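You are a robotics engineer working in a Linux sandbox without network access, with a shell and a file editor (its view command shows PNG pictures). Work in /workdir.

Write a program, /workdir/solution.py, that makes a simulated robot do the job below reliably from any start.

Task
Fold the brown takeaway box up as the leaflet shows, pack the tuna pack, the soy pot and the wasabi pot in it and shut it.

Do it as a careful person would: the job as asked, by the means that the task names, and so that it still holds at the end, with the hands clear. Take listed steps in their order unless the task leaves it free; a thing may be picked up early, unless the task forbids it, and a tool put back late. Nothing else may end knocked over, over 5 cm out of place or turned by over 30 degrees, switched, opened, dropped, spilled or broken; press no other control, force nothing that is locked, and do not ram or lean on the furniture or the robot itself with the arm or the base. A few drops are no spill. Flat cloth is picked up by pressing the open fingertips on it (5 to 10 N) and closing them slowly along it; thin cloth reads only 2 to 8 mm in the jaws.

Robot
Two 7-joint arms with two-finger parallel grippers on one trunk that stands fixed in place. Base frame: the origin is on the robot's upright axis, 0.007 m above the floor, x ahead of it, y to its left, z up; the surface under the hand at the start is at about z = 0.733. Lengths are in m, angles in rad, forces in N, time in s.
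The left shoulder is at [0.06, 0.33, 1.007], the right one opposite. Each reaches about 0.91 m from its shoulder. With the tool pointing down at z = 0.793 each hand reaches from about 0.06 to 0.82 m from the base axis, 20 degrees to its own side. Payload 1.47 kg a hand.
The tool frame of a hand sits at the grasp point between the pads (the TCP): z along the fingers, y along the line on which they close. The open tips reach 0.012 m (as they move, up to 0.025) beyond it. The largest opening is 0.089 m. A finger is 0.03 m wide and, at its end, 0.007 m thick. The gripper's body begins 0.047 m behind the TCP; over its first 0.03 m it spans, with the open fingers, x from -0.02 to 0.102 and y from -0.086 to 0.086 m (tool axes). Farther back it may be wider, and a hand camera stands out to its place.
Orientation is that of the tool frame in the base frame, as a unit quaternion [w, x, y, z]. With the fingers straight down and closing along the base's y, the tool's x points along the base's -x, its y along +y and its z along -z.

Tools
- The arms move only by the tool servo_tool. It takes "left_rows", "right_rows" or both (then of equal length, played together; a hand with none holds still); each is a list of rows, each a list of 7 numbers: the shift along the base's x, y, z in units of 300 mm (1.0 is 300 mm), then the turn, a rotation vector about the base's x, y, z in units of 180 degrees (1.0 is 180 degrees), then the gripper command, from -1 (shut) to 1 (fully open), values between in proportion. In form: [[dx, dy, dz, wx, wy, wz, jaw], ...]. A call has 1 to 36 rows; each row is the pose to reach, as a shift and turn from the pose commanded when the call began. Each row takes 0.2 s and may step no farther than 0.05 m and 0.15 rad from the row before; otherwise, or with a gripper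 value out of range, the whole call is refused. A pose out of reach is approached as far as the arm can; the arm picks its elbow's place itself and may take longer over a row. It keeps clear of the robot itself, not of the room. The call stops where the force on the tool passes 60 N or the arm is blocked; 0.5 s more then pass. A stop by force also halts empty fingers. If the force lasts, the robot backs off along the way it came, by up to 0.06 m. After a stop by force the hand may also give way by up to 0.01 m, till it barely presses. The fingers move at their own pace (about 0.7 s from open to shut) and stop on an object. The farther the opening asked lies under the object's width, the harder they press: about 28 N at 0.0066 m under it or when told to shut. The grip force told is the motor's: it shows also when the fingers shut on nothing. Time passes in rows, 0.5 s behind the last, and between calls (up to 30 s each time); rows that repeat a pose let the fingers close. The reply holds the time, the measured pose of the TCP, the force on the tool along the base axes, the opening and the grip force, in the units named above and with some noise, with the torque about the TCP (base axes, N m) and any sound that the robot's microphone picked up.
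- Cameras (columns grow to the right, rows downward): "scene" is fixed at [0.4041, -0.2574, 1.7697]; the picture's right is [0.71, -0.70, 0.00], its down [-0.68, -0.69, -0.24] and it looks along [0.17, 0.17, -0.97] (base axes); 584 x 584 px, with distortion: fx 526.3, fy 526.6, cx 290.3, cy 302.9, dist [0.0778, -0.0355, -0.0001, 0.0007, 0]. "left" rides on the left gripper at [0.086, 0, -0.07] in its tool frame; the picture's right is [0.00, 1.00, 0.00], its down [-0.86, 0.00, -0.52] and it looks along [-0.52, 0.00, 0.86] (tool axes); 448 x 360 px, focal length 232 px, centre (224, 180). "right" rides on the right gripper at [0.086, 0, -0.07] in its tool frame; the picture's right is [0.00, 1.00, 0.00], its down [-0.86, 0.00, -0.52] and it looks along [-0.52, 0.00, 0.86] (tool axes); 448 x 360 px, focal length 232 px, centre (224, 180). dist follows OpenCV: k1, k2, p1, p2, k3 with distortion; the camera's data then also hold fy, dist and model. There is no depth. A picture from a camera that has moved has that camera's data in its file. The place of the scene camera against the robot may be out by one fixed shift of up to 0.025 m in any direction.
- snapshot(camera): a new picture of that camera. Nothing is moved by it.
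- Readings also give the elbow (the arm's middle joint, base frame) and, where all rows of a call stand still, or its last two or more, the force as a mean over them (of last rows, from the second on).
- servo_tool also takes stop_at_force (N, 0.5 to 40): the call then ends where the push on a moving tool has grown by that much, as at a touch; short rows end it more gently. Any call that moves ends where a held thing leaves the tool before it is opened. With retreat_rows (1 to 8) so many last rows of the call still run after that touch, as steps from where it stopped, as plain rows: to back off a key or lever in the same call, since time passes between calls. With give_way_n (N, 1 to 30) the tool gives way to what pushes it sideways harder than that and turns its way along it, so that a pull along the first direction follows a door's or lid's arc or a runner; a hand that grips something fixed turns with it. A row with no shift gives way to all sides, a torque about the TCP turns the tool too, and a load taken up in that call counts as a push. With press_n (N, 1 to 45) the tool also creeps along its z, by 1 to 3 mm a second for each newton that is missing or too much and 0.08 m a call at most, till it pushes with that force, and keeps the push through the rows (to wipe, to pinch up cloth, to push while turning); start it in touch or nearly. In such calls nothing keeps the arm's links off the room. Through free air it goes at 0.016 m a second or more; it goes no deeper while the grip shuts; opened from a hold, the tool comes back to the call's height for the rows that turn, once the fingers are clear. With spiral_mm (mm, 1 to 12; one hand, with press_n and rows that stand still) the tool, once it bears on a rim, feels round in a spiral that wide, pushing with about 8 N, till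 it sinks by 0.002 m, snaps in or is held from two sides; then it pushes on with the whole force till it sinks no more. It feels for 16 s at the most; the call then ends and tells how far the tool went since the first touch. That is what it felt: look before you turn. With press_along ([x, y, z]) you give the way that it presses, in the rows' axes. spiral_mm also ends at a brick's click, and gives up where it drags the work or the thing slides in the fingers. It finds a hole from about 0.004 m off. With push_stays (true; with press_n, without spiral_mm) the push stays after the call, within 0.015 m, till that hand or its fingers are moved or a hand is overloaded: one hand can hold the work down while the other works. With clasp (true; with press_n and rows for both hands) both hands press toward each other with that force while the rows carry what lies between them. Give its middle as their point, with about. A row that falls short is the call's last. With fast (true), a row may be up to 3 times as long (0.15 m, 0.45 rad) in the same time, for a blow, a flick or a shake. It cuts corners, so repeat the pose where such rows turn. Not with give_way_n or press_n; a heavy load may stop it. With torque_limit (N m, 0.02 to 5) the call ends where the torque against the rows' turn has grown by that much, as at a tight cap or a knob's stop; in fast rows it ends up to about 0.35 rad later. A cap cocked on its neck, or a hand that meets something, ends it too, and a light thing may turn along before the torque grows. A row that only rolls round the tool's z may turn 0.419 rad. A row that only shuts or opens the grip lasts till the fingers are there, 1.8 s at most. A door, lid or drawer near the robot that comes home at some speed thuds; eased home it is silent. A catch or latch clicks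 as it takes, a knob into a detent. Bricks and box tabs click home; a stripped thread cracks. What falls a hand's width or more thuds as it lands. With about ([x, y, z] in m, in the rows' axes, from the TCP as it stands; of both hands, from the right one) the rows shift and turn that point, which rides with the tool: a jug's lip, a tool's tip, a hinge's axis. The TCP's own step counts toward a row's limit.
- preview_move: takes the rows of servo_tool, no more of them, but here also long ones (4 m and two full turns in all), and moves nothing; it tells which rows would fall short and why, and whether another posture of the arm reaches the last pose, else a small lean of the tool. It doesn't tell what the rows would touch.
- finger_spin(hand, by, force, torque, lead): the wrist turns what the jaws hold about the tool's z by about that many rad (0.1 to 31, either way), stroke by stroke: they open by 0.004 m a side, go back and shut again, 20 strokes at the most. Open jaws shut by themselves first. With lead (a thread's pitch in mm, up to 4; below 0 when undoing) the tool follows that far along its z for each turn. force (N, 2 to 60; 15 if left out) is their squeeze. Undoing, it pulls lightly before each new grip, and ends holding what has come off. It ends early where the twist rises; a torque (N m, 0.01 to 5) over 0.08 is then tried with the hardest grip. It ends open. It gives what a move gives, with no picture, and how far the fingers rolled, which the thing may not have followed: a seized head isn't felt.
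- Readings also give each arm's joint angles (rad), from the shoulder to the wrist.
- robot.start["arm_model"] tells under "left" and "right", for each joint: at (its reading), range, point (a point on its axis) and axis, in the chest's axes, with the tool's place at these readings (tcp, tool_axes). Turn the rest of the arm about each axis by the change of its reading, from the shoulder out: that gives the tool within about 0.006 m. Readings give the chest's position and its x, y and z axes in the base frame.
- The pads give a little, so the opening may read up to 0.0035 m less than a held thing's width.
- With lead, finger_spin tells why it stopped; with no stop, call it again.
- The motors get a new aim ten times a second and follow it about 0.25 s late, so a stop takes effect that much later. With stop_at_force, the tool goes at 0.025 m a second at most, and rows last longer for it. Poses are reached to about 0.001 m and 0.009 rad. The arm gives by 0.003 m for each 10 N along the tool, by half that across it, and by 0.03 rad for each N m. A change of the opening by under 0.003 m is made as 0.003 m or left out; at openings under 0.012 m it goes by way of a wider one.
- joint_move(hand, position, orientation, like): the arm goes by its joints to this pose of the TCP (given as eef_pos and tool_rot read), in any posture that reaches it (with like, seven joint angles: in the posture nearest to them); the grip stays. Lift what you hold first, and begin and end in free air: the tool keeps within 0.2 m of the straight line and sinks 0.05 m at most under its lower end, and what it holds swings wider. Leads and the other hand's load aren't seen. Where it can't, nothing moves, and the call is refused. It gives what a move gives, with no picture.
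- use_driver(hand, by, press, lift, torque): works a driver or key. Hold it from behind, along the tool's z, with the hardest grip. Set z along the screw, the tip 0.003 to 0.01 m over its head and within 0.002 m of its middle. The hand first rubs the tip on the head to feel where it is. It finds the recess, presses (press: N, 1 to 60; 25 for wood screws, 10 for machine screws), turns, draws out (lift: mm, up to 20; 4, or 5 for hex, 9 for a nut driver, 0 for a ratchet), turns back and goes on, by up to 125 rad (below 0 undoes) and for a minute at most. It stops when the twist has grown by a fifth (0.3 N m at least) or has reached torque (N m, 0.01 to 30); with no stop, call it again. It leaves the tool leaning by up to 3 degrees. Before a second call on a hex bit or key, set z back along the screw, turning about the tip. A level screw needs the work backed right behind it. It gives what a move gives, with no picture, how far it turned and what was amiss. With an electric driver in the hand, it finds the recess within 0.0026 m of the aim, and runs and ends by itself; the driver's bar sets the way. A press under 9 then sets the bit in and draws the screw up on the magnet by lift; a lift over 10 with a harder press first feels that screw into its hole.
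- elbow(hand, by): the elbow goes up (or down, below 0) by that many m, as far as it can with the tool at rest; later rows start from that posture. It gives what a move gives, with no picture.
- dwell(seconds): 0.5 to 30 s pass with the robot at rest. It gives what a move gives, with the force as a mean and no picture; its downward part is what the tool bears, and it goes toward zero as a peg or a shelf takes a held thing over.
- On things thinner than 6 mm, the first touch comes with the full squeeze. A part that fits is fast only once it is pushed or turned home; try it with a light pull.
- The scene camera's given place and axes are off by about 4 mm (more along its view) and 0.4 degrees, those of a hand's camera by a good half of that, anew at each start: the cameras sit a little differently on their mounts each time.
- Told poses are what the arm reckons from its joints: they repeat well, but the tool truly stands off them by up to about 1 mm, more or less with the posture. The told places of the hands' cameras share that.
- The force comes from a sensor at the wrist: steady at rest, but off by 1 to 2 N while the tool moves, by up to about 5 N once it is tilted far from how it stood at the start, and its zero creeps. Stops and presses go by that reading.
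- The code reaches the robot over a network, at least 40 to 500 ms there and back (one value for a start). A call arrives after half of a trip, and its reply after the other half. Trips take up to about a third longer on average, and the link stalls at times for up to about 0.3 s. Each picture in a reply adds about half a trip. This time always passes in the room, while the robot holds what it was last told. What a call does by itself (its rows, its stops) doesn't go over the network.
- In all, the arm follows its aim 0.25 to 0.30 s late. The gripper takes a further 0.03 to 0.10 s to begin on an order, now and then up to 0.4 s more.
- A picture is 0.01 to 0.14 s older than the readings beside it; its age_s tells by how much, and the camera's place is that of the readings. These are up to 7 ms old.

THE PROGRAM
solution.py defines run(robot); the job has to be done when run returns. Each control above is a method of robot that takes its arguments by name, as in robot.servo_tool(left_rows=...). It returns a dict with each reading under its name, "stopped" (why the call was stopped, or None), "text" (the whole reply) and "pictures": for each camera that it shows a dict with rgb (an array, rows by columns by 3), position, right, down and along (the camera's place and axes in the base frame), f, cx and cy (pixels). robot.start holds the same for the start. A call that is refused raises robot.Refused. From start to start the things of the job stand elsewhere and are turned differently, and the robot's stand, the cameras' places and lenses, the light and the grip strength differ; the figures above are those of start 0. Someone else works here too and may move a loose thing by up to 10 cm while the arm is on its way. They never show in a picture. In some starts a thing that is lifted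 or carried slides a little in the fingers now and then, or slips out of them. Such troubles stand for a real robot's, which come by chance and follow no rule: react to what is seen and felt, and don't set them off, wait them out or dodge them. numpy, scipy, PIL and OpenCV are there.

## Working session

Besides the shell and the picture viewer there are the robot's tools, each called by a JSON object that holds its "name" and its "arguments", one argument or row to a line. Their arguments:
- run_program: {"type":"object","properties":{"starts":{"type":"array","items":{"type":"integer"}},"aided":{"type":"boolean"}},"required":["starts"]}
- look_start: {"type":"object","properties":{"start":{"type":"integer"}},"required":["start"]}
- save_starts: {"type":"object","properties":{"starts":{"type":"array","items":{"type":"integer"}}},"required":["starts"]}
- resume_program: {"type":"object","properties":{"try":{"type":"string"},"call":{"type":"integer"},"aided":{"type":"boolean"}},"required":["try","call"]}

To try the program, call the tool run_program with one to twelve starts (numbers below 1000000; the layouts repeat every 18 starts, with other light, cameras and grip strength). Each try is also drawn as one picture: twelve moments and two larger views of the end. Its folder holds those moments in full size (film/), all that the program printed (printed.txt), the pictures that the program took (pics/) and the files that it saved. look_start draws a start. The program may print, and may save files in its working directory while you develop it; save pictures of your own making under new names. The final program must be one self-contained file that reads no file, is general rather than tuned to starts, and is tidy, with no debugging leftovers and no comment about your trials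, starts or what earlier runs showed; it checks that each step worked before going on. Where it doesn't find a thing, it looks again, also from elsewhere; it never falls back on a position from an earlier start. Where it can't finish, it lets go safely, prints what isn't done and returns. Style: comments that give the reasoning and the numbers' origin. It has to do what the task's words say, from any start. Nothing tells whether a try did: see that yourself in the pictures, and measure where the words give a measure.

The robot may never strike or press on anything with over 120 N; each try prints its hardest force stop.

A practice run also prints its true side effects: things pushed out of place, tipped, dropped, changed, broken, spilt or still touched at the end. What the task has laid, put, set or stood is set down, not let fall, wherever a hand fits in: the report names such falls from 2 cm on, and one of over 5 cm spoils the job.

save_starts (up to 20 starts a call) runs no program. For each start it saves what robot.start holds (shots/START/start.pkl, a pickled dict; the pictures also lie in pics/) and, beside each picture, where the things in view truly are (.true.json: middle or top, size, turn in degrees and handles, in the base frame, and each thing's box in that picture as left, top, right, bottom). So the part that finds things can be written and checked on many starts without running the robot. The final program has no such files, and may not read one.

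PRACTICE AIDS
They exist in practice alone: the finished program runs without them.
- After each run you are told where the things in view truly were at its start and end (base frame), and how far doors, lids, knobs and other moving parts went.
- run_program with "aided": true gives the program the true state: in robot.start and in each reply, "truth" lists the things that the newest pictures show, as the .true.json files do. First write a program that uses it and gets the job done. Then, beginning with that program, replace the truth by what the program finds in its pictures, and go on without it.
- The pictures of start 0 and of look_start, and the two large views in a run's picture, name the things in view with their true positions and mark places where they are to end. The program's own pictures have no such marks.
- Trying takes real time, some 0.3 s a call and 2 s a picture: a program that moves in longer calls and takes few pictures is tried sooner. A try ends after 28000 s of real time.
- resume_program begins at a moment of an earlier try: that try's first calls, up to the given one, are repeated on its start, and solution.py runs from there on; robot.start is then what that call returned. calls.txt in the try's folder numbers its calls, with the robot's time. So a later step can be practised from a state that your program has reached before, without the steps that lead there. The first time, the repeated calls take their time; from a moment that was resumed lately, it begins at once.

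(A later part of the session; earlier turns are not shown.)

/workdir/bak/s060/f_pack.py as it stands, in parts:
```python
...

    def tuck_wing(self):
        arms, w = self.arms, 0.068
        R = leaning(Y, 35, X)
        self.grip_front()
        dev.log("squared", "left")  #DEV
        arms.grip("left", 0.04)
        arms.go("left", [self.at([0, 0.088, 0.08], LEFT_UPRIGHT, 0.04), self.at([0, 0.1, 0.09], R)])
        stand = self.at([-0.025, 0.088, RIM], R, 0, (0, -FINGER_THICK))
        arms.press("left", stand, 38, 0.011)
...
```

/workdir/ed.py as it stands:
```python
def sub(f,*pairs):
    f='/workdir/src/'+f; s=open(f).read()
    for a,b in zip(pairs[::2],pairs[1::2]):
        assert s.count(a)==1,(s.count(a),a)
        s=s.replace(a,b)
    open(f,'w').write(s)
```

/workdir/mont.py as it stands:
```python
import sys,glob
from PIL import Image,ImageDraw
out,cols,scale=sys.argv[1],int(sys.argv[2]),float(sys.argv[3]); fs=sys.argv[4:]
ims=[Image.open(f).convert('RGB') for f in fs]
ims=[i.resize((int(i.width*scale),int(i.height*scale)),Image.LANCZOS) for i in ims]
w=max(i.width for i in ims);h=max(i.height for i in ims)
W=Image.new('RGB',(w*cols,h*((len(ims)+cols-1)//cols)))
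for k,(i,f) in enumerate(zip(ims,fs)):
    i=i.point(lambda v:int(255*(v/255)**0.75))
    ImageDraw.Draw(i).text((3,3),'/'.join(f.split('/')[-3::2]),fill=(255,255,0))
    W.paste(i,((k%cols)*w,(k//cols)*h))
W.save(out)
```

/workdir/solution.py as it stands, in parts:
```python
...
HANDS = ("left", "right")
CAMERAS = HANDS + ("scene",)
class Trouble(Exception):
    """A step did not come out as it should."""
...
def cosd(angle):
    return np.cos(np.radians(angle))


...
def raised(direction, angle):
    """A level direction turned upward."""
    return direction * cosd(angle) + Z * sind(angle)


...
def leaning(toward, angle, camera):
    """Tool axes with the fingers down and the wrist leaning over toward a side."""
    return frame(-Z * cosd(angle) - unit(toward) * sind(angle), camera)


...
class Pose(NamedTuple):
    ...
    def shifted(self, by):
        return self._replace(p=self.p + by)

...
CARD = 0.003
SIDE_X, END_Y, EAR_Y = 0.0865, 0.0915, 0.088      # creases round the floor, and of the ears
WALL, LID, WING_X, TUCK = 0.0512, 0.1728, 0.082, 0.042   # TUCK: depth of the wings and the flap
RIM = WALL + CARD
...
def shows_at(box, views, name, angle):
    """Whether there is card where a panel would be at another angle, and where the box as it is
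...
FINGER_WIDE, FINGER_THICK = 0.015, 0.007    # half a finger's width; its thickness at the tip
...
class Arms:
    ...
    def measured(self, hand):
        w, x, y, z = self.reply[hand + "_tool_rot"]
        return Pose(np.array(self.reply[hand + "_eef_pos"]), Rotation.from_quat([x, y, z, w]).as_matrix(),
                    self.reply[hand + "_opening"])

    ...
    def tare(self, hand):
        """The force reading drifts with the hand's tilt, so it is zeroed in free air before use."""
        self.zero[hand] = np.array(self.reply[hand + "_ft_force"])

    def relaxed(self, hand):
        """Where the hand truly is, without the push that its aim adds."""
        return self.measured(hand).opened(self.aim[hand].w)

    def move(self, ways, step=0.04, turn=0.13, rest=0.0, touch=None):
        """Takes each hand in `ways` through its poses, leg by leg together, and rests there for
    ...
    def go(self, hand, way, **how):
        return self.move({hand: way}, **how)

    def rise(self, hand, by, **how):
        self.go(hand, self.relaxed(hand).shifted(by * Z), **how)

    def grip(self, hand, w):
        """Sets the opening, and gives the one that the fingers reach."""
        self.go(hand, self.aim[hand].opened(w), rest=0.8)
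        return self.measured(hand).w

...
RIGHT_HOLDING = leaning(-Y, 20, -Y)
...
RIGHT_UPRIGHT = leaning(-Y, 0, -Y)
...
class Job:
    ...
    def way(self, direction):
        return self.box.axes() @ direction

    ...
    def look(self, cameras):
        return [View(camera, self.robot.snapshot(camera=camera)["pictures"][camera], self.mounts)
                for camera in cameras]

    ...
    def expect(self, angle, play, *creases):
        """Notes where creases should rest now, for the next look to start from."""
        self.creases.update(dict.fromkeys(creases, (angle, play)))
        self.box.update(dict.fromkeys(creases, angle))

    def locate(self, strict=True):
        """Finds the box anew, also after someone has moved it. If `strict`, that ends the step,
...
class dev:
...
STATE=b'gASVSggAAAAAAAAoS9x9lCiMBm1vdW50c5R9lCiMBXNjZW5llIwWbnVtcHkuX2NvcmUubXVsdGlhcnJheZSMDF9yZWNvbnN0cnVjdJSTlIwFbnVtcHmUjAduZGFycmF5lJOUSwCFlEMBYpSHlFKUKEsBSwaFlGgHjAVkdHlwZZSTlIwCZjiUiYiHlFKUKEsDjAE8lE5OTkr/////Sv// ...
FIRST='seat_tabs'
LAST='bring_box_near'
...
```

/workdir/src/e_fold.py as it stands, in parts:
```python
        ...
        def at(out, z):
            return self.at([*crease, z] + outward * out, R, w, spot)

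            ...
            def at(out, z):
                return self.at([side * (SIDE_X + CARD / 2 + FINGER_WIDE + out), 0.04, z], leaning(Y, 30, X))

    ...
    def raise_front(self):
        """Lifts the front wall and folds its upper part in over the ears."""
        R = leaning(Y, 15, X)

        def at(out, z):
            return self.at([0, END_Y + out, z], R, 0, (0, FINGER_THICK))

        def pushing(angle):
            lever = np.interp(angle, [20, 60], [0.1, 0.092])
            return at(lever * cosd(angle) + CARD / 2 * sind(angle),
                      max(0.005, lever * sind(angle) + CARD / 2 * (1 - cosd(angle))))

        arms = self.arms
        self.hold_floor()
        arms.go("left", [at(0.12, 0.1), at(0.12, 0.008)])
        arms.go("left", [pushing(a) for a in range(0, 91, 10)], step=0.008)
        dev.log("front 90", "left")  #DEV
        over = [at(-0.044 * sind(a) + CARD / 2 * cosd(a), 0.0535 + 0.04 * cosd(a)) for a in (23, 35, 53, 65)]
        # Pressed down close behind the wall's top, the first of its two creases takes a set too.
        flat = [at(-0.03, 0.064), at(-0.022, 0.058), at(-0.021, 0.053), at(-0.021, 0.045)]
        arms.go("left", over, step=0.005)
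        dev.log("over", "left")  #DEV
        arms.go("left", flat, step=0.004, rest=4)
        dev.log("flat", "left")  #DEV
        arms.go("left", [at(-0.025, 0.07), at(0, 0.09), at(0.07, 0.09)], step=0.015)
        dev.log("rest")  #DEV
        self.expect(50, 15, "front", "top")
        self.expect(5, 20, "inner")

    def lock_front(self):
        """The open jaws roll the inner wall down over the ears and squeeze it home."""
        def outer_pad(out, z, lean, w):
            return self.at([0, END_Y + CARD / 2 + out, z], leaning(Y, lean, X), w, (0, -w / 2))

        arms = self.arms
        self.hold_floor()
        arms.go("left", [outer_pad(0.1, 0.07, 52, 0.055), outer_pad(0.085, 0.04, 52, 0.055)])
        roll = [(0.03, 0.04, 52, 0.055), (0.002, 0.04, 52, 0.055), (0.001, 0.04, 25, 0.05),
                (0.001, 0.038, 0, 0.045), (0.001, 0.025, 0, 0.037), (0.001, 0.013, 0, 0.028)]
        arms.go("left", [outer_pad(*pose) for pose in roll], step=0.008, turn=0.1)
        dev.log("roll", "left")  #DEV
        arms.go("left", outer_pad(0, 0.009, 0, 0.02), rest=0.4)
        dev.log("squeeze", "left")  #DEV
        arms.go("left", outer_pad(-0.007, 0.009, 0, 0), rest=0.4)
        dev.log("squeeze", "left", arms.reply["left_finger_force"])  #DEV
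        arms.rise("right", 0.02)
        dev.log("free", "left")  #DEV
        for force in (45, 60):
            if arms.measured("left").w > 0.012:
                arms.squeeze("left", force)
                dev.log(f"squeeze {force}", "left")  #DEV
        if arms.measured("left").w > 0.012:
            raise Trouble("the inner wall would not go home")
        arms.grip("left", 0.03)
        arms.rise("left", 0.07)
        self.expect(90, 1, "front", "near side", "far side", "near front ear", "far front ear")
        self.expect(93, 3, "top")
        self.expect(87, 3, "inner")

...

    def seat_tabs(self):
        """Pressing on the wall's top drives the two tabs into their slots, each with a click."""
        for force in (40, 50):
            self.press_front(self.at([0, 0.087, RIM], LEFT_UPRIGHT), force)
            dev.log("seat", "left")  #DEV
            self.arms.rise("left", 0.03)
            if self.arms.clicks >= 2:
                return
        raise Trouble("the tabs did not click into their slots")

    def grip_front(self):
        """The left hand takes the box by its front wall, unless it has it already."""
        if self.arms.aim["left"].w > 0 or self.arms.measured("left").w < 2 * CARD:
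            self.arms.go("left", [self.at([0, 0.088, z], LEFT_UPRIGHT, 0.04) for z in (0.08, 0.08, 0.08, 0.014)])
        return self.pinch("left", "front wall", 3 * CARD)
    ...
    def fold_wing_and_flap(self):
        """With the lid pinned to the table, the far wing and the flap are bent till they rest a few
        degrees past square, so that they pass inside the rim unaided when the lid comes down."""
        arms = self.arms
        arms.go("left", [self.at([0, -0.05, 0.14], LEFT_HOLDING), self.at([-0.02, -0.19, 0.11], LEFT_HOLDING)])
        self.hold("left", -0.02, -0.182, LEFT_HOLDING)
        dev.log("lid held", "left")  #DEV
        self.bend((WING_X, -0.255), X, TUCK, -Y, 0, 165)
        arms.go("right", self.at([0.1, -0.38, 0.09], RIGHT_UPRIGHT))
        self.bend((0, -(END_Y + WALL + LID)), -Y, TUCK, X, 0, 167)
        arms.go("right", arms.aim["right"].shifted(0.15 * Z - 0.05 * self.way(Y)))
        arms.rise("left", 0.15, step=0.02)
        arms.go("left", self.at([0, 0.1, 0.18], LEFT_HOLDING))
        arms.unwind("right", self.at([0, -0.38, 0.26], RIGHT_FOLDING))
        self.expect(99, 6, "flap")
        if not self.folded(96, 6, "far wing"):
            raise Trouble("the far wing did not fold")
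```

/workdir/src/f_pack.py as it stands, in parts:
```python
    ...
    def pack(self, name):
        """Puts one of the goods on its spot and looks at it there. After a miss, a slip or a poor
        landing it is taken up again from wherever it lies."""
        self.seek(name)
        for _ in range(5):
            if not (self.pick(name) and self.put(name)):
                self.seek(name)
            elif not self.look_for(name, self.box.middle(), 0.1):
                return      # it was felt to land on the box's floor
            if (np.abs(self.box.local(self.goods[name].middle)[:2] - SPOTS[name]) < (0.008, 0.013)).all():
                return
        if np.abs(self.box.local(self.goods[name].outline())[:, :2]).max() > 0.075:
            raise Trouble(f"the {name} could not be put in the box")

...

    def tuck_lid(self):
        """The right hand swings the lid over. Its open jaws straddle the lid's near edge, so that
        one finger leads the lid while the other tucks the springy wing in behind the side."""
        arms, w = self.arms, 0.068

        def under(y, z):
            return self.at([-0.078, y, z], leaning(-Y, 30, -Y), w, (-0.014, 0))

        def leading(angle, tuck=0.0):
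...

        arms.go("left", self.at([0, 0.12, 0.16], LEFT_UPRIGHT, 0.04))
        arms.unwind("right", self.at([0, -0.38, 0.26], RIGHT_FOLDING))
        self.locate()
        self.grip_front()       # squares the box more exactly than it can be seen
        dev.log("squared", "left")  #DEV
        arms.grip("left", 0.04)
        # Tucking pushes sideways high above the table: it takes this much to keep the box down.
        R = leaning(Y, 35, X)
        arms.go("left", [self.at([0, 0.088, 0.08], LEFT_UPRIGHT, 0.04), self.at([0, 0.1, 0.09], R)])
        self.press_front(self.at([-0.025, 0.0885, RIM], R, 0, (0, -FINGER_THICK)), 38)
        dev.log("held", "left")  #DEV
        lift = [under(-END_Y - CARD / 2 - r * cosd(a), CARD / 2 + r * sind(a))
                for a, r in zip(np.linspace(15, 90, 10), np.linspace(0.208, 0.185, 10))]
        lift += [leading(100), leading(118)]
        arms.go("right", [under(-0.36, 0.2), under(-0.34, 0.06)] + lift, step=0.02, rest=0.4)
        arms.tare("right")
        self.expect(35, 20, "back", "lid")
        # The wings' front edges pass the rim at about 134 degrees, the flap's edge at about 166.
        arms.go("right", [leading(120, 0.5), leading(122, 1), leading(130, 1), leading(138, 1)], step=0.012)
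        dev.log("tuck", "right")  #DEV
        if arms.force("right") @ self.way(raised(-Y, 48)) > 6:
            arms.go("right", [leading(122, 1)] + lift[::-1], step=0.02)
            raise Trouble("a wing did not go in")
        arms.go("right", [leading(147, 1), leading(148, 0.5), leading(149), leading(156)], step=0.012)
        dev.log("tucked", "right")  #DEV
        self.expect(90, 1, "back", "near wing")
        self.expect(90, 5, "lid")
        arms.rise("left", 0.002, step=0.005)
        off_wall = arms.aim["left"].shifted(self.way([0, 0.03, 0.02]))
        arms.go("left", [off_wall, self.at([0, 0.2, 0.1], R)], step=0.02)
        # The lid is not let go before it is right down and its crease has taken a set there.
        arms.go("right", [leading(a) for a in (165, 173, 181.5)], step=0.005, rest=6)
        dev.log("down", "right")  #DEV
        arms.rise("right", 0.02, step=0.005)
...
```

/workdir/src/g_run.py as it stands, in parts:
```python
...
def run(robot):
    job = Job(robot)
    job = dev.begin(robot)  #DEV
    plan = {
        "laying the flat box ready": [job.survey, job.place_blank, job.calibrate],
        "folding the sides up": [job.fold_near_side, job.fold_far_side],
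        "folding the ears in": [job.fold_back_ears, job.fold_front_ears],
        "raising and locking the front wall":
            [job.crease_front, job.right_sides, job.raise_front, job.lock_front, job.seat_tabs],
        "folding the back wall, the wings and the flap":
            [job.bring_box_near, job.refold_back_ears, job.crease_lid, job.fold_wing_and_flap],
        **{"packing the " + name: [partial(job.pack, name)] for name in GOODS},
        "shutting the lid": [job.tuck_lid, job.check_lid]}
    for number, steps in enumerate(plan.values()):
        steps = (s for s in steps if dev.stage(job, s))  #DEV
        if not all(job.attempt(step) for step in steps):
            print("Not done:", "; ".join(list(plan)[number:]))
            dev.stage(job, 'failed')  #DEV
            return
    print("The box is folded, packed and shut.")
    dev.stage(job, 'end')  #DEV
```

View /workdir/v/f113.png

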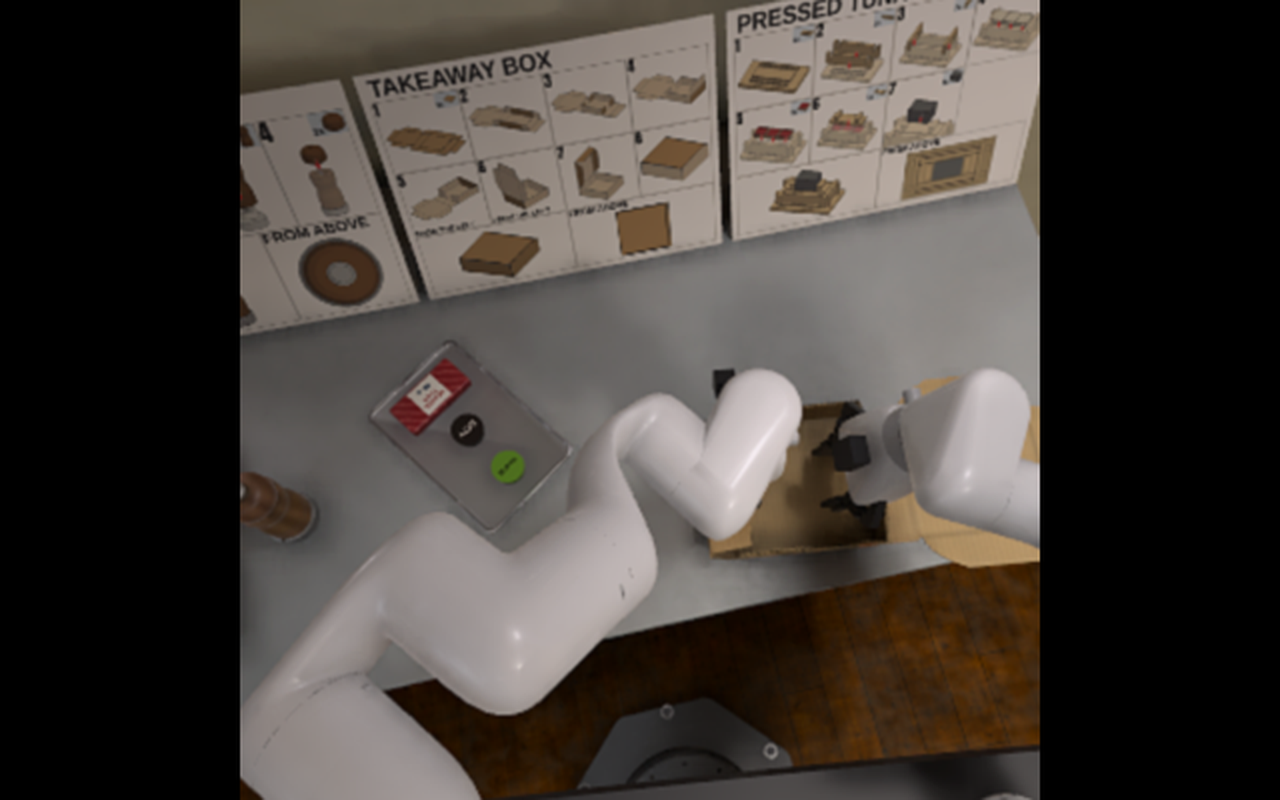

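```bash
cd /workdir && cp -r src bak/s078 && PYTHONPATH=. python3 - <<'EOF'
from ed import sub
sub('e_fold.py',
'''        # Pressed down close behind the wall's top, the first of its two creases takes a set too.
''','''        # Pressed down close behind the wall's top, the first of its two creases takes a set too,
        # which later holds the tabs down. The ears have to be pressed level for that.
''',
'''        arms.go("left", flat, step=0.004, rest=4)
''','''        arms.go("left", flat, step=0.004, rest=0.4)
        dev.log("flat0", "left")  #DEV
        for _ in range(3):      # makes up for the arm's give where the creases are stiff
            high = np.clip(arms.measured("left").p[2] - at(0, RIM + 0.001).p[2], 0, 0.002)
            arms.go("left", arms.aim["left"].shifted(-2 * high * Z), step=0.002, rest=1)
            dev.log("flat1", "left", high)  #DEV
''',
'''    def lock_front(self):
        """The open jaws''','''    def roll_inner_wall(self):
        """The open jaws''',
'''        if arms.measured("left").w > 0.012:
            raise Trouble("the inner wall would not go home")
        arms.grip("left", 0.03)
        arms.rise("left", 0.07)
        self.expect(90, 1, "front", "near side", "far side", "near front ear", "far front ear")
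        self.expect(93, 3, "top")
        self.expect(87, 3, "inner")
''','''        self.expect(50, 20, "inner")    # as it rests if it springs out again
        if arms.measured("left").w > 0.012:
            raise Trouble("the inner wall would not go home")
        arms.grip("left", 0.03)
        arms.rise("left", 0.07)
''',
'''    def seat_tabs(self):
        """Pressing on the wall's top drives the two tabs into their slots, each with a click."""
''','''    def lock_front(self):
        """With the inner wall down, pressing on the top drives its two tabs home, each with a click."""
        self.roll_inner_wall()
''',
'''            if self.arms.clicks >= 2:
                return
        raise Trouble("the tabs did not click into their slots")
''','''            if self.arms.clicks >= 2:
                break
        else:
            raise Trouble("the tabs did not click into their slots")
        self.expect(90, 1, "front", "near side", "far side", "near front ear", "far front ear")
        self.expect(93, 3, "top")
        self.expect(87, 3, "inner")
''')
sub('g_run.py','job.lock_front, job.seat_tabs]','job.lock_front]')
EOF
cat > x_look.py <<'EOF'
_log = dev.log
def log(tag, *a):
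    if tag.split()[0] in ("flat0","flat1","rest","roll", "squeeze", "free", "seat"): dev.job.look(["right"])
    _log(tag, *a)
dev.log = log
EOF
./mk bring_box_near 065_start113 raise_front && cat x_look.py >> solution.py
```

```text
/workdir/runs/065_start113 call 207
```

{"name": "resume_program", "arguments": {
  "try": "065_start113",
  "call": 207,
  "aided": true
}}

```text
start 113: the program ran to its end; ended at 472 s after 35 calls; force stops 0; side effects: none; picture: runs/079_start113/film.png
truly, at the start (base frame, m): brown takeaway box middle [0.553, -0.114, 0.751], turned -152.0 degrees; tuna pack middle [0.662, 0.31, 0.763], turned 132.0 degrees; brown takeaway box inside top [0.554, -0.115, 0.753], turned -152.0 degrees; soy pot middle [0.609, 0.262, 0.763], turned 132.0 degrees; wasabi pot middle [0.554, 0.212, 0.763], turned 132.0 degrees; grinder nut middle [0.519, 0.488, 0.903], turned -83.0 degrees; grinder head middle [0.519, 0.488, 0.875], turned -83.0 degrees; brown takeaway box right side middle [0.454, -0.167, 0.751], turned to 0.0 degrees (shut 90.0, open 0.0); grinder barrel middle [0.519, 0.488, 0.816], turned -83.0 degrees; brown takeaway box right front ear middle [0.399, -0.064, 0.751], turned to -0.0 degrees (shut 90.0, open 0.0); brown takeaway box right back ear middle [0.51, -0.27, 0.751], turned to 0.1 degrees (shut 90.0, open 0.0); order tray middle [0.609, 0.262, 0.753], turned 132.0 degrees; grinder foot middle [0.519, 0.488, 0.827], turned -83.0 degrees; brown takeaway box front wall middle [0.497, -0.011, 0.751], turned to 0.1 degrees (shut 90.0, open 0.0); brown takeaway box back wall middle [0.609, -0.217, 0.751], turned to 0.0 degrees (shut 90.0, open 0.0); brown takeaway box wall top middle [0.483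, 0.015, 0.751], turned to 0.0 degrees (shut 90.0, open 0.0)
truly, at the end (base frame, m): brown takeaway box middle [0.5, -0.149, 0.751], turned 180.0 degrees; tuna pack middle [0.662, 0.31, 0.763], turned 132.0 degrees; brown takeaway box inside top [0.5, -0.151, 0.753], turned 180.0 degrees; soy pot middle [0.609, 0.262, 0.763], turned 132.0 degrees; wasabi pot middle [0.554, 0.212, 0.763], turned 132.0 degrees; brown takeaway box wall top middle [0.5, -0.061, 0.802], turned to 90.7 degrees (shut 90.0, open 0.0); brown takeaway box right back ear middle [0.441, -0.242, 0.777], turned to 80.3 degrees (shut 90.0, open 0.0); brown takeaway box left back ear middle [0.558, -0.242, 0.777], turned to 80.4 degrees (shut 90.0, open 0.0); brown takeaway box inner wall middle [0.5, -0.065, 0.777], turned to 88.5 degrees (shut 90.0, open 0.0); brown takeaway box front wall middle [0.5, -0.058, 0.777], turned to 89.4 degrees (shut 90.0, open 0.0); brown takeaway box back wall middle [0.499, -0.267, 0.752], turned to 1.2 degrees (shut 90.0, open 0.0); brown takeaway box left front ear middle [0.557, -0.061, 0.777], turned to 89.6 degrees (shut 90.0, open 0.0); brown takeaway box right side middle [0.413, -0.149, 0.777], turned to 89.7 degrees (shut 90.0, open 0.0); brown takeaway box right front ear middle [0.442, -0.061, 0.777], turned to 89.6 degrees (shut 90.0, open 0.0); brown takeaway box left side middle [0.586, -0.149, 0.777], turned to 89.3 degrees (shut 90.0, open 0.0); brown takeaway box lid middle [0.499, -0.379, 0.752], turned to -1.5 degrees (shut 90.0, open 0.0)
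truly, parts that move: brown takeaway box right side turns from 90 (shut) to 0 (open) degrees: 0 at the start, 0 to 90.1 on the way, 89.7 at the end; brown takeaway box right front ear turns from 90 (shut) to 0 (open) degrees: -0 at the start, -0 to 100.2 on the way, 89.6 at the end; brown takeaway box right back ear turns from 90 (shut) to 0 (open) degrees: 0.1 at the start, 0.1 to 80.5 on the way, 80.3 at the end; brown takeaway box front wall turns from 90 (shut) to 0 (open) degrees: 0.1 at the start, 0.1 to 91.4 on the way, 89.4 at the end; brown takeaway box back wall turns from 90 (shut) to 0 (open) degrees: 0 at the start, 0 to 1.5 on the way, 1.2 at the end; brown takeaway box wall top turns from 90 (shut) to 0 (open) degrees: 0 at the start, 0 to 97.2 on the way, 90.7 at the end; brown takeaway box left back ear turns from 90 (shut) to 0 (open) degrees: 80.6 at the start, 80.4 to 80.6 on the way, 80.4 at the end; brown takeaway box left side turns from 90 (shut) to 0 (open) degrees: 86.9 at the start, 81.9 to 90.1 on the way, 89.3 at the end
The box is folded, packed and shut.
```

```bash
cd /workdir && ./L; ./mk bring_box_near 065_start113 seat_tabs && sed -i "s/^FIRST='seat_tabs'/FIRST='lock_front'/" solution.py && cat x_look.py >> solution.py && cat >> solution.py <<'EOF'
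_roll = Job.roll_inner_wall; cnt=[0]
def roll_inner_wall(self):
    cnt[0]+=1
    if cnt[0]>1: _roll(self)
    else: self.expect(50, 15, "front", "top"); self.expect(50, 20, "inner"); self.expect(87, 5, "near side", "far side"); self.expect(84, 8, "near front ear", "far front ear")
Job.roll_inner_wall = roll_inner_wall
EOF
```

```text
runs/079_start113
== raise_front call 207 t 406
209 front 90 L e(1,0,0) F(0.0,1.3,0.5) box(1.2,-2.6,-0.8,-0.2) fbe=81 ffe=88 fs=82 fro=83 inn=7 lid=-2 nbe=80 nfe=88 ns=83 top=8
210 over L e(1,0,3) F(-0.5,2.4,3.3) box(1.2,-2.6,-0.8,-0.2) ffe=98 fro=91 inn=13 nfe=99 top=46
212 flat0 L e(2,-4,15) F(-6.3,4.9,23.4) box(1.2,-2.6,-0.8,-0.2) inn=15 top=58
214 flat1 L e(2,-5,18) F(-7.3,5.8,26.5) box(1.2,-2.6,-0.8,-0.2) ffe=100 fs=84 top=63 0.002
216 flat1 L e(2,-5,20) F(-7.3,5.8,30.3) box(1.2,-2.6,-0.8,-0.2) ns=85 top=69 0.002
218 flat1 L e(2,-5,23) F(-8.8,7.5,34.8) box(1.2,-2.6,-0.8,-0.2) fs=87 ns=87 top=76 0.002
218 flat L e(2,-5,23) F(-8.8,7.5,34.8) box(1.2,-2.6,-0.8,-0.2) 
220 rest box(1.2,-2.6,-0.8,-0.2) ffe=85 fro=52 inn=5 nfe=85 top=42
== lock_front call 220 t 433
223 roll L e(0,-2,2) F(0.2,-2.5,3.0) w28.8 box(1.2,-2.6,-0.8,-0.2) ffe=90 fs=90 fro=89 inn=58 nfe=90 ns=90 top=97
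225 squeeze L e(-0,-4,5) F(-2.0,-3.5,7.1) w23.2 box(1.2,-2.6,-0.8,-0.2) inn=63
227 squeeze L e(0,-5,5) F(-1.3,-5.2,6.2) w20.5 box(2.2,-2.7,-0.8,-0.2) inn=77 top=87 25.3
   ! 228 ['held r 1
230 free L e(1,-3,6) F(-1.6,0.5,8.9) w18.5 box(3.2,-0.7,-0.8,-0.2) inn=87 top=80
   ! 231 ['fingers rolled: -0.105', 'strokes: 1']
233 squeeze 45 L e(1,-2,4) F(-0.6,0.9,6.4) w9.2 box(3.2,-3.7,-0.8,-0.2) inn=103 top=77
   ! 237 ['heard: click, click']
241 seat L e(7,-8,27) F(-1.3,0.9,35.1) box(2.2,-1.2,-0.8,-0.2) fro=90 inn=88 top=91
== bring_box_near call 242 t 471
/workdir/runs/065_start113 call 220
```

{"name": "resume_program", "arguments": {
  "try": "065_start113",
  "call": 220,
  "aided": true
}}

```text
start 113: the program ran to its end; ended at 532 s after 53 calls; force stops 0; side effects: none; picture: runs/080_start113/film.png
truly, at the start (base frame, m): brown takeaway box middle [0.553, -0.114, 0.751], turned -152.0 degrees; tuna pack middle [0.662, 0.31, 0.763], turned 132.0 degrees; brown takeaway box inside top [0.554, -0.115, 0.753], turned -152.0 degrees; soy pot middle [0.609, 0.262, 0.763], turned 132.0 degrees; wasabi pot middle [0.554, 0.212, 0.763], turned 132.0 degrees; grinder nut middle [0.519, 0.488, 0.903], turned -83.0 degrees; grinder head middle [0.519, 0.488, 0.875], turned -83.0 degrees; brown takeaway box right side middle [0.454, -0.167, 0.751], turned to 0.0 degrees (shut 90.0, open 0.0); grinder barrel middle [0.519, 0.488, 0.816], turned -83.0 degrees; brown takeaway box right front ear middle [0.399, -0.064, 0.751], turned to -0.0 degrees (shut 90.0, open 0.0); brown takeaway box right back ear middle [0.51, -0.27, 0.751], turned to 0.1 degrees (shut 90.0, open 0.0); order tray middle [0.609, 0.262, 0.753], turned 132.0 degrees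; grinder foot middle [0.519, 0.488, 0.827], turned -83.0 degrees; brown takeaway box front wall middle [0.497, -0.011, 0.751], turned to 0.1 degrees (shut 90.0, open 0.0); brown takeaway box back wall middle [0.609, -0.217, 0.751], turned to 0.0 degrees (shut 90.0, open 0.0); brown takeaway box wall top middle [0.483, 0.015, 0.751], turned to 0.0 degrees (shut 90.0, open 0.0)
truly, at the end (base frame, m): brown takeaway box middle [0.506, -0.163, 0.751], turned -180.0 degrees; tuna pack middle [0.662, 0.31, 0.763], turned 132.0 degrees; brown takeaway box inside top [0.506, -0.164, 0.753], turned -180.0 degrees; soy pot middle [0.609, 0.262, 0.763], turned 132.0 degrees; wasabi pot middle [0.554, 0.212, 0.763], turned 132.0 degrees; brown takeaway box wall top middle [0.505, -0.074, 0.802], turned to 89.3 degrees (shut 90.0, open 0.0); brown takeaway box left back ear middle [0.565, -0.256, 0.777], turned to 80.1 degrees (shut 90.0, open 0.0); brown takeaway box right back ear middle [0.447, -0.256, 0.777], turned to 80.0 degrees (shut 90.0, open 0.0); brown takeaway box inner wall middle [0.505, -0.078, 0.777], turned to 89.9 degrees (shut 90.0, open 0.0); brown takeaway box front wall middle [0.505, -0.071, 0.777], turned to 89.4 degrees (shut 90.0, open 0.0); brown takeaway box back wall middle [0.506, -0.28, 0.752], turned to 1.3 degrees (shut 90.0, open 0.0); brown takeaway box left front ear middle [0.563, -0.074, 0.777], turned to 89.6 degrees (shut 90.0, open 0.0); brown takeaway box left side middle [0.592, -0.162, 0.777], turned to 89.2 degrees (shut 90.0, open 0.0); brown takeaway box right side middle [0.419, -0.163, 0.777], turned to 89.2 degrees (shut 90.0, open 0.0); brown takeaway box lid middle [0.507, -0.392, 0.752], turned to -1.7 degrees (shut 90.0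, open 0.0); brown takeaway box left lid wing middle [0.609, -0.395, 0.752], turned to 1.3 degrees (shut 90.0, open 0.0)
truly, parts that move: brown takeaway box right side turns from 90 (shut) to 0 (open) degrees: 0 at the start, 0 to 90.5 on the way, 89.2 at the end; brown takeaway box right front ear turns from 90 (shut) to 0 (open) degrees: -0 at the start, -0 to 90.4 on the way, 89.6 at the end; brown takeaway box right back ear turns from 90 (shut) to 0 (open) degrees: 0.1 at the start, 0.1 to 80.1 on the way, 80 at the end; brown takeaway box front wall turns from 90 (shut) to 0 (open) degrees: 0.1 at the start, 0.1 to 90.5 on the way, 89.4 at the end; brown takeaway box back wall turns from 90 (shut) to 0 (open) degrees: 0 at the start, 0 to 1.3 on the way, 1.3 at the end; brown takeaway box wall top turns from 90 (shut) to 0 (open) degrees: 0 at the start, 0 to 89.3 on the way, 89.3 at the end; brown takeaway box inner wall turns from 90 (shut) to 0 (open) degrees: 40.8 at the start, 40.8 to 109.5 on the way, 89.9 at the end; brown takeaway box left back ear turns from 90 (shut) to 0 (open) degrees: 80.2 at the start, 80.1 to 80.2 on the way, 80.1 at the end
Trouble: the tabs did not click into their slots
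The box is folded, packed and shut.
```

```bash
cd /workdir && ./L
```

```text
runs/080_start113
== lock_front call 220 t 446
226 seat L e(6,-6,27) F(-3.2,3.7,37.2) box(2.1,-6.5,-0.8,-0.2) fbe=80 ffe=88 fs=90 fro=52 inn=50 nbe=80 nfe=88 ns=90 top=70
233 seat L e(8,-9,33) F(-2.2,1.3,43.2) box(2.6,-4.6,-0.8,-0.2) ffe=90 nfe=90
234 TROUBLE the tabs did not click into their slots L e(0,0,0) F(0.0,-0.1,-0.6) R e(0,-0,-0) F(-0.5,0.7,-0.2) w59.2 box(2.6,-4.6,-0.8,-0.2) ffe=85 fs=87 inn=41 lid=-2 nfe=85 ns=87 top=52
244  LOC (0.505,-0.161,0.2) box(0.6,-0.1,-0.8,-0.2) q0.81 ns:89/87 fs:87/87 fro:53/52
253  LOC (0.506,-0.161,0.2) box(-0.3,1.0,-0.8,-0.2) q0.70 ns:88/87 fs:88/87 fro:51/52
   ! 255 ['held l 25
257 roll L e(-0,-0,1) F(-2.0,1.0,0.9) w26.7 box(0.7,-0.0,-0.8,-0.2) ffe=90 fs=89 fro=89 inn=70 nfe=90 ns=89 top=86
259 squeeze L e(1,-1,3) F(-2.2,1.1,4.5) w21.5 box(0.7,-0.0,-0.8,-0.2) inn=76
261 squeeze L e(1,-2,4) F(-1.7,0.3,4.2) w18.0 box(0.7,-0.0,-0.8,-0.2) inn=89 top=79 22.5
   ! 262 ['held r 1
264 free L e(2,-2,4) F(1.4,-0.5,6.0) w9.2 box(1.7,-4.0,-0.8,-0.2) inn=110 top=71
   ! 270 ['heard: click, click']
272 seat L e(7,-7,27) F(-0.4,-0.3,34.1) box(0.9,-1.5,-0.8,-0.2) inn=90 top=89
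== bring_box_near call 273 t 531
```

```bash
cd /workdir && cp -r src bak/s080 && PYTHONPATH=. python3 - <<'EOF'
from ed import sub
sub('e_fold.py',
'''        dev.log("flat0", "left")  #DEV
        for _ in range(3):  ''','''        for _ in range(5):  ''',
'''step=0.002, rest=1)
            dev.log("flat1", "left", high)  #DEV
''','''step=0.002, rest=0.6)
''',
'''TUCK, X, 0, 167)''','''TUCK, X, 0, 128)''',
'''self.expect(99, 6, "flap")''','''self.expect(75, 6, "flap")''')
s=open('src/f_pack.py').read()
i=s.index('        self.expect(90, 1, "back", "near wing")')
s=s[:i]+'''        self.expect(87, 4, "back", "near wing")
        self.expect(65, 15, "lid")
        arms.rise("left", 0.002, step=0.005)
        off_wall = arms.aim["left"].shifted(self.way([0, 0.04, 0.01]))
        arms.go("left", [off_wall, self.at([0.045, 0.18, 0.14], R)], step=0.02)

    def tuck_flap(self):
        """The left hand takes the lid over and tucks the flap in the same way, while the right one
        backs the box. Then the right one presses the lid home."""
        arms, w = self.arms, 0.056

        def leading(angle, tuck=0.0):
            along, outside = raised(-Y, angle), raised(-Y, angle - 90)
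            reach = LID + 0.02 - 0.033 * tuck - w * cosd(30)
            on_lid = [0.045, -END_Y - 0.002, WALL + CARD / 2] + reach * along + CARD / 2 * outside
            return self.at(on_lid, leaning(Y, 210 - angle, X), w, (0, w / 2))

        def behind(gap, z):
            return self.at([-0.04, -END_Y - CARD / 2 - FINGER_WIDE - gap, z], RIGHT_UPRIGHT)

        arms.go("left", [leading(160).shifted(0.08 * Z), leading(160)], step=0.015)
        dev.log("taken", "both")  #DEV
        arms.go("right", [arms.aim["right"].shifted(0.05 * Z), behind(0.03, 0.14), behind(0.03, 0.025)])
        arms.go("right", behind(0.001, 0.025), step=0.01, rest=0.2)
        arms.tare("left"); arms.tare("right")  #DEV
        dev.log("backed", "both")  #DEV
        arms.go("left", leading(161, 1), step=0.006, rest=0.2)
        dev.log("flap", "both")  #DEV
        arms.go("left", [leading(165, 1), leading(169, 1)], step=0.004, rest=0.2)
        dev.log("flap in", "both")  #DEV
        arms.go("left", leading(168.5, 0.4), step=0.006)
        dev.log("flap free", "both")  #DEV
        above, down = (self.at([-0.055, 0.045, z], RIGHT_HOLDING) for z in (0.11, RIM - 0.001))
        arms.go("right", [behind(0.02, 0.025), behind(0.02, 0.1), above])
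        arms.tare("right")
        arms.go("right", down, step=0.005, rest=3)
        dev.log("down", "both")  #DEV
        self.expect(90, 5, "flap")
        self.expect(90, 15, "lid")
        arms.move({hand: arms.relaxed(hand).shifted(0.04 * Z) for hand in HANDS}, step=0.01)
        dev.log("off", "both")  #DEV
        self.check_lid()

    def check_lid(self):
        """Gives the lid time to spring open, and looks at it."""
        self.arms.move({"left": self.at([0, 0.2, 0.1], leaning(Y, 35, X)),
                        "right": self.at([0, -0.12, 0.2], RIGHT_HOLDING)}, rest=8)
        # From behind, a lid that is up by 5 degrees or more shows beyond the front wall.
        self.expect(90, 5, "lid")
        if shows_at(self.box, self.locate(strict=False)[1:2], "lid", 75):
            self.expect(70, 15, "lid")
            raise Trouble("the lid did not stay shut")
'''
s=s.replace("R = leaning(Y, 35, X)\n        arms.go","R = leaning(Y, 42, X)\n        arms.go").replace("def tuck_lid","def tuck_wing")
open('src/f_pack.py','w').write(s)
sub('g_run.py','job.tuck_lid, job.check_lid','job.tuck_wing, job.tuck_flap')
EOF
cat > x_look.py <<'EOF'
_log = dev.log
def log(tag, *a):
    if tag.split()[0] in ("held","tuck","tucked","taken","backed","flap", "down", "off"): dev.job.look(CAMERAS)
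    _log(tag, *a)
dev.log = log
EOF
./mk end 065_start127 fold_wing_and_flap && cat x_look.py >> solution.py
```

```text
/workdir/runs/065_start127 call 275
```

{"name": "resume_program", "arguments": {
  "try": "065_start127",
  "call": 275,
  "aided": true
}}

```text
start 127: the program ran to its end; ended at 786 s after 182 calls; force stops 0; side effects: takeaway lid is still touched; takeaway flap is still touched; picture: runs/081_start127/film.png
truly, at the start (base frame, m): brown takeaway box middle [0.523, -0.13, 0.746], turned 177.0 degrees; tuna pack middle [0.501, 0.191, 0.758], turned 39.0 degrees; brown takeaway box inside top [0.523, -0.132, 0.747], turned 177.0 degrees; soy pot middle [0.457, 0.244, 0.759], turned 39.0 degrees; wasabi pot middle [0.412, 0.3, 0.759], turned 39.0 degrees; grinder nut middle [0.415, 0.442, 0.911], turned -87.0 degrees; grinder head middle [0.415, 0.442, 0.88], turned -87.0 degrees; order tray middle [0.457, 0.244, 0.748], turned 39.0 degrees; brown takeaway box right side middle [0.411, -0.125, 0.746], turned to 0.0 degrees (shut 90.0, open 0.0); grinder barrel middle [0.415, 0.442, 0.816], turned -87.0 degrees; brown takeaway box right front ear middle [0.417, -0.007, 0.746], turned to -0.0 degrees (shut 90.0, open 0.0); brown takeaway box right back ear middle [0.406, -0.241, 0.746], turned to 0.1 degrees (shut 90.0, open 0.0); brown takeaway box front wall middle [0.529, -0.013, 0.746], turned to 0.1 degrees (shut 90.0, open 0.0); brown takeaway box inner wall middle [0.532, 0.044, 0.746], turned to 0.0 degrees (shut 90.0, open 0.0); grinder foot middle [0.415, 0.442, 0.828], turned -87.0 degrees; brown takeaway box wall top middle [0.531, 0.016, 0.746], turned to 0.0 degrees (shut 90.0, open 0.0)
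truly, at the end (base frame, m): brown takeaway box middle [0.44, 0.0, 0.746], turned 175.0 degrees; tuna pack middle [0.402, 0.003, 0.757], turned 86.0 degrees; wasabi pot middle [0.482, 0.027, 0.758], turned 32.0 degrees; brown takeaway box lid flap middle [0.445, 0.057, 0.833], turned to 145.1 degrees (shut 90.0, open 0.0); brown takeaway box wall top middle [0.448, 0.088, 0.797], turned to 94.8 degrees (shut 90.0, open 0.0); brown takeaway box left front ear middle [0.505, 0.083, 0.772], turned to 89.6 degrees (shut 90.0, open 0.0); brown takeaway box inner wall middle [0.448, 0.085, 0.771], turned to 84.4 degrees (shut 90.0, open 0.0); brown takeaway box front wall middle [0.449, 0.092, 0.772], turned to 89.5 degrees (shut 90.0, open 0.0); brown takeaway box lid middle [0.439, -0.012, 0.824], turned to 76.1 degrees (shut 90.0, open 0.0); brown takeaway box left lid wing middle [0.52, -0.01, 0.806], turned to 96.0 degrees (shut 90.0, open 0.0); brown takeaway box left side middle [0.527, -0.007, 0.772], turned to 89.8 degrees (shut 90.0, open 0.0); brown takeaway box right lid wing middle [0.358, 0.004, 0.806], turned to 87.8 degrees (shut 90.0, open 0.0); brown takeaway box right side middle [0.354, 0.008, 0.772], turned to 89.8 degrees (shut 90.0, open 0.0); brown takeaway box back wall middle [0.432, -0.093, 0.772], turned to 85.9 degrees (shut 90.0, open 0.0); order tray middle [0.457, 0.244, 0.748], turned 39.0 degrees; box leaflet middle [0.802, 0.043, 0.877], turned -87.0 degrees
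truly, parts that move: brown takeaway box right side turns from 90 (shut) to 0 (open) degrees: 0 at the start, 0 to 152.6 on the way, 89.8 at the end; brown takeaway box right front ear turns from 90 (shut) to 0 (open) degrees: -0 at the start, -51.6 to 140.9 on the way, 89.6 at the end; brown takeaway box right back ear turns from 90 (shut) to 0 (open) degrees: 0.1 at the start, -51.6 to 158.7 on the way, 92.4 at the end; brown takeaway box front wall turns from 90 (shut) to 0 (open) degrees: 0.1 at the start, -0.8 to 91.4 on the way, 89.5 at the end; brown takeaway box inner wall turns from 90 (shut) to 0 (open) degrees: 0 at the start, 0 to 108.9 on the way, 84.4 at the end; brown takeaway box wall top turns from 90 (shut) to 0 (open) degrees: 0 at the start, 0 to 97.8 on the way, 94.8 at the end; brown takeaway box back wall turns from 90 (shut) to 0 (open) degrees: 0 at the start, 0 to 90.6 on the way, 85.9 at the end; brown takeaway box lid turns from 90 (shut) to 0 (open) degrees: -0 at the start, -2.9 to 88.1 on the way, 76.1 at the end
Trouble: the lid did not stay shut
The box is folded, packed and shut.
```

```bash
cd /workdir && ./L | grep -v 'pack \[\|pot \['
```

```text
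runs/081_start127
== fold_wing_and_flap call 275 t 504
281 lid held L e(3,-3,14) F(-1.7,1.6,16.8) box(1.0,-2.3,24.5,-0.5,tilt 15) bac=15 fbe=92 fs=89 fw=30 fla=29 inn=90 nbe=92 ns=89 nw=52 top=90
283 bend 80 L e(2,-3,14) F(-1.8,1.3,16.9) R e(1,-0,-0) F(4.0,-0.1,-3.0) box(1.0,-3.3,24.5,-0.5,tilt 15) fw=85
286 bend peak L e(2,-3,14) F(-1.5,0.9,16.5) R e(0,-1,4) F(-0.2,-0.1,5.5) box(1.0,-3.3,24.5,-0.5,tilt 15) fw=166
287 bend rest box(1.0,-3.3,24.5,-0.5,tilt 15) fw=97
290 bend 80 L e(2,-3,14) F(-2.0,1.0,16.8) R e(-0,-1,-0) F(-0.4,-2.7,-1.8) box(1.0,-3.3,24.5,-0.5,tilt 15) fla=85
293 bend peak L e(2,-3,14) F(-1.5,0.7,16.7) R e(-0,-1,1) F(0.5,-1.7,2.7) box(1.0,-3.3,24.5,-0.5,tilt 15) fla=122
294 bend rest box(1.0,-3.3,24.5,-0.5,tilt 15) fla=71
301  LOC (0.461,-0.138,0.1) box(0.5,-0.6,0.5,-0.1) q0.87 bac:18/18 fw:98/97 fla:70/70 nw:52/52
    shows far wing 41 103
== tuna call 301 t 569
308 grip L e(-0,-0,-0) F(0.0,-0.4,0.9) w45.6 box(0.5,-0.6,0.5,-0.1) bac=18 ffe=90 fro=89 nfe=90 27.0
309 carried L e(1,-0,-1) F(0.3,-0.2,-0.7) w45.6 box(0.5,-0.6,0.5,-0.1) 
313 set L e(0,0,-0) F(0.7,0.0,0.8) w56.0 box(0.5,-0.6,0.5,-0.1) 
== soy call 316 t 598
323 grip L e(-1,0,-0) F(0.4,0.1,1.2) w47.2 box(0.5,-0.6,0.5,-0.1)  27.0
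324 carried L e(0,0,-0) F(0.7,-0.3,0.4) w47.2 box(0.5,-0.6,0.5,-0.1) 
328 set L e(-0,-0,0) F(0.1,-0.1,0.0) w57.5 box(-0.5,-1.6,0.5,-0.1) 
== wasabi call 333 t 630
340 grip L e(-1,-0,-0) F(0.2,0.6,0.5) w46.8 box(-0.5,-1.6,0.5,-0.1)  27.5
341 carried L e(-0,-0,-1) F(0.1,-0.1,-0.1) w46.8 box(-0.5,-1.6,0.5,-0.1) 
345 set L e(-1,0,0) F(0.0,-0.4,0.4) w56.4 box(0.5,-1.6,0.5,-0.1) 
== tuck_wing call 348 t 661
353  LOC (0.461,-0.139,-0.0) box(-0.0,-1.1,0.5,0.0) q0.91 bac:18/18 fw:98/97 fla:70/70 nw:52/52
355 squared L e(-1,0,-0) F(0.3,-0.4,-0.1) w9.7 box(-0.0,-0.1,0.5,0.0) 
365 held L e(4,-6,21) F(-1.4,0.1,37.2) box(-0.0,0.0,0.5,0.0) inn=88 top=91
371 tuck R e(-3,-1,-2) F(-4.6,-1.3,-0.6) w68.7 box(3.0,1.0,0.5,0.0) bac=91 inn=85 lid=52 nw=92 top=94
375 tucked R e(-0,-0,0) F(-0.2,0.3,0.6) w68.0 box(3.0,1.0,0.5,0.0) lid=65 nw=88
== tuck_flap call 377 t 703
381 taken L e(-1,0,0) F(-0.4,0.1,1.9) w56.0 R e(0,0,0) F(0.0,1.7,0.2) w68.0 box(2.0,-11.9,0.5,-1.0) fla=60 lid=83
386 backed L e(3,4,1) F(0.0,0.0,0.0) w57.3 R e(-1,-2,0) F(0.0,0.0,0.0) box(4.0,-6.0,0.5,-3.0) fla=68 lid=81
390 flap L e(2,2,0) F(-1.0,-1.6,-0.5) w58.8 R e(-1,-1,-0) F(0.0,2.1,-0.4) box(5.0,-4.0,0.5,-4.0) bac=89 fla=142 lid=75
394 flap in L e(2,2,2) F(-1.2,-2.7,1.1) w57.5 R e(-1,-1,-0) F(0.5,3.1,-0.9) box(5.0,-4.0,0.5,-4.0) fla=137 lid=81
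398 flap free L e(-0,-0,1) F(-1.5,-6.4,1.4) w56.4 R e(-0,0,0) F(1.8,6.3,-1.6) box(7.9,7.0,0.5,-1.0) bac=86 fla=121
403 down L e(2,-1,5) F(0.9,-7.9,6.0) w54.7 R e(3,2,15) F(-8.6,-0.4,32.5) box(11.9,9.0,0.5,1.0) fla=142 lid=88
407 off L e(0,1,0) F(-2.1,-5.5,-1.8) w55.6 R e(-0,-1,0) F(0.0,-0.2,-0.2) box(3.0,1.0,0.5,-6.0) fla=84 lid=74
412  LOC (0.465,-0.142,-6.1) box(-0.4,-0.5,0.5,0.1) q0.67 bac:84/85 lid:94/71
    shows lid 37 7
412 TROUBLE the lid did not stay shut L e(-0,-0,-0) F(-2.1,-5.3,-1.8) R e(-0,-0,-0) F(0.1,-0.2,0.2) box(-0.4,-0.5,0.5,0.1) bac=85 fbe=89 lid=71
422  LOC (0.465,-0.141,-6.0) box(0.1,-1.2,0.5,0.0) q0.95 bac:84/85 lid:71/71
426 taken L e(0,-0,-1) F(-1.4,-5.4,-1.3) w56.0 R e(0,0,0) F(-0.2,-0.7,0.3) box(-1.2,-8.4,0.5,-1.0) bac=86 lid=80
431 backed L e(-0,0,-1) F(0.0,0.0,0.0) w56.0 R e(-1,-0,0) F(0.0,0.0,0.0) box(-0.1,0.8,0.5,-2.0) fla=97 lid=78
435 flap L e(1,0,-1) F(0.9,1.8,0.1) w56.4 R e(-1,-1,0) F(-0.6,-1.6,0.3) box(0.3,-3.2,0.5,-3.0) bac=89 fla=138 lid=81
439 flap in L e(0,-2,3) F(-0.3,-0.9,5.2) w55.6 R e(-1,-0,0) F(0.0,0.5,-0.3) box(1.9,1.0,0.5,-2.0) bac=87 fla=127 lid=83
443 flap free L e(-1,-0,-0) F(-0.4,-1.0,0.6) w55.6 R e(-1,0,0) F(0.5,0.5,0.0) box(3.9,19.2,0.5,0.0) fla=122 lid=82
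448 down L e(1,1,-3) F(3.1,-1.1,-5.4) w56.4 R e(4,3,16) F(-6.7,-0.2,30.4) box(12.4,24.1,4.5,5.0,tilt 3) fla=139 lid=88
452 off L e(-0,0,-0) F(-0.6,-0.4,0.6) w56.0 R e(-0,-0,-0) F(-0.1,0.2,0.2) box(-2.7,6.5,0.5,-7.0) bac=85 fla=98 lid=72
457  LOC (0.440,0.002,-5.1) box(0.3,-1.6,0.5,0.1) q0.71 bac:85/86
    shows lid 20 24
== end call 457 t 785
```

```bash
cd /workdir && ls runs/081*/pics | grep png | tail -60 | tr '\n' ' '; ls runs/081*/film
```

```text
418_left.png 419_right.png 420_scene.png 422_left.png 423_right.png 424_scene.png 428_left.png 429_right.png 430_scene.png 433_left.png 434_right.png 435_scene.png 437_left.png 438_right.png 439_scene.png 441_left.png 442_right.png 443_scene.png 445_left.png 446_right.png 447_scene.png 450_left.png 451_right.png 452_scene.png 454_left.png 455_right.png 456_scene.png 459_left.png 460_right.png 461_scene.png 462_left.png 463_right.png 464_scene.png 469_left.png 470_right.png 471_scene.png 473_left.png 474_right.png 475_scene.png 478_left.png 479_right.png 480_scene.png 482_left.png 483_right.png 484_scene.png 486_left.png 487_right.png 488_scene.png 490_left.png 491_right.png 492_scene.png 495_left.png 496_right.png 497_scene.png 499_left.png 500_right.png 501_scene.png 504_left.png 505_right.png 506_scene.png 00_0s.png
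01_50s.png
02_126s.png
03_201s.png
04_315s.png
05_494s.png
06_684s.png
07_712s.png
08_727s.png
09_748s.png
10_773s.png
11_786s.png
```

```bash
cd /workdir && P=runs/081_start127/pics; python3 mont.py v/m.png 3 1 $P/422_left.png $P/428_left.png $P/433_left.png $P/437_left.png $P/434_right.png $P/438_right.png
```

```text
(no output)
```

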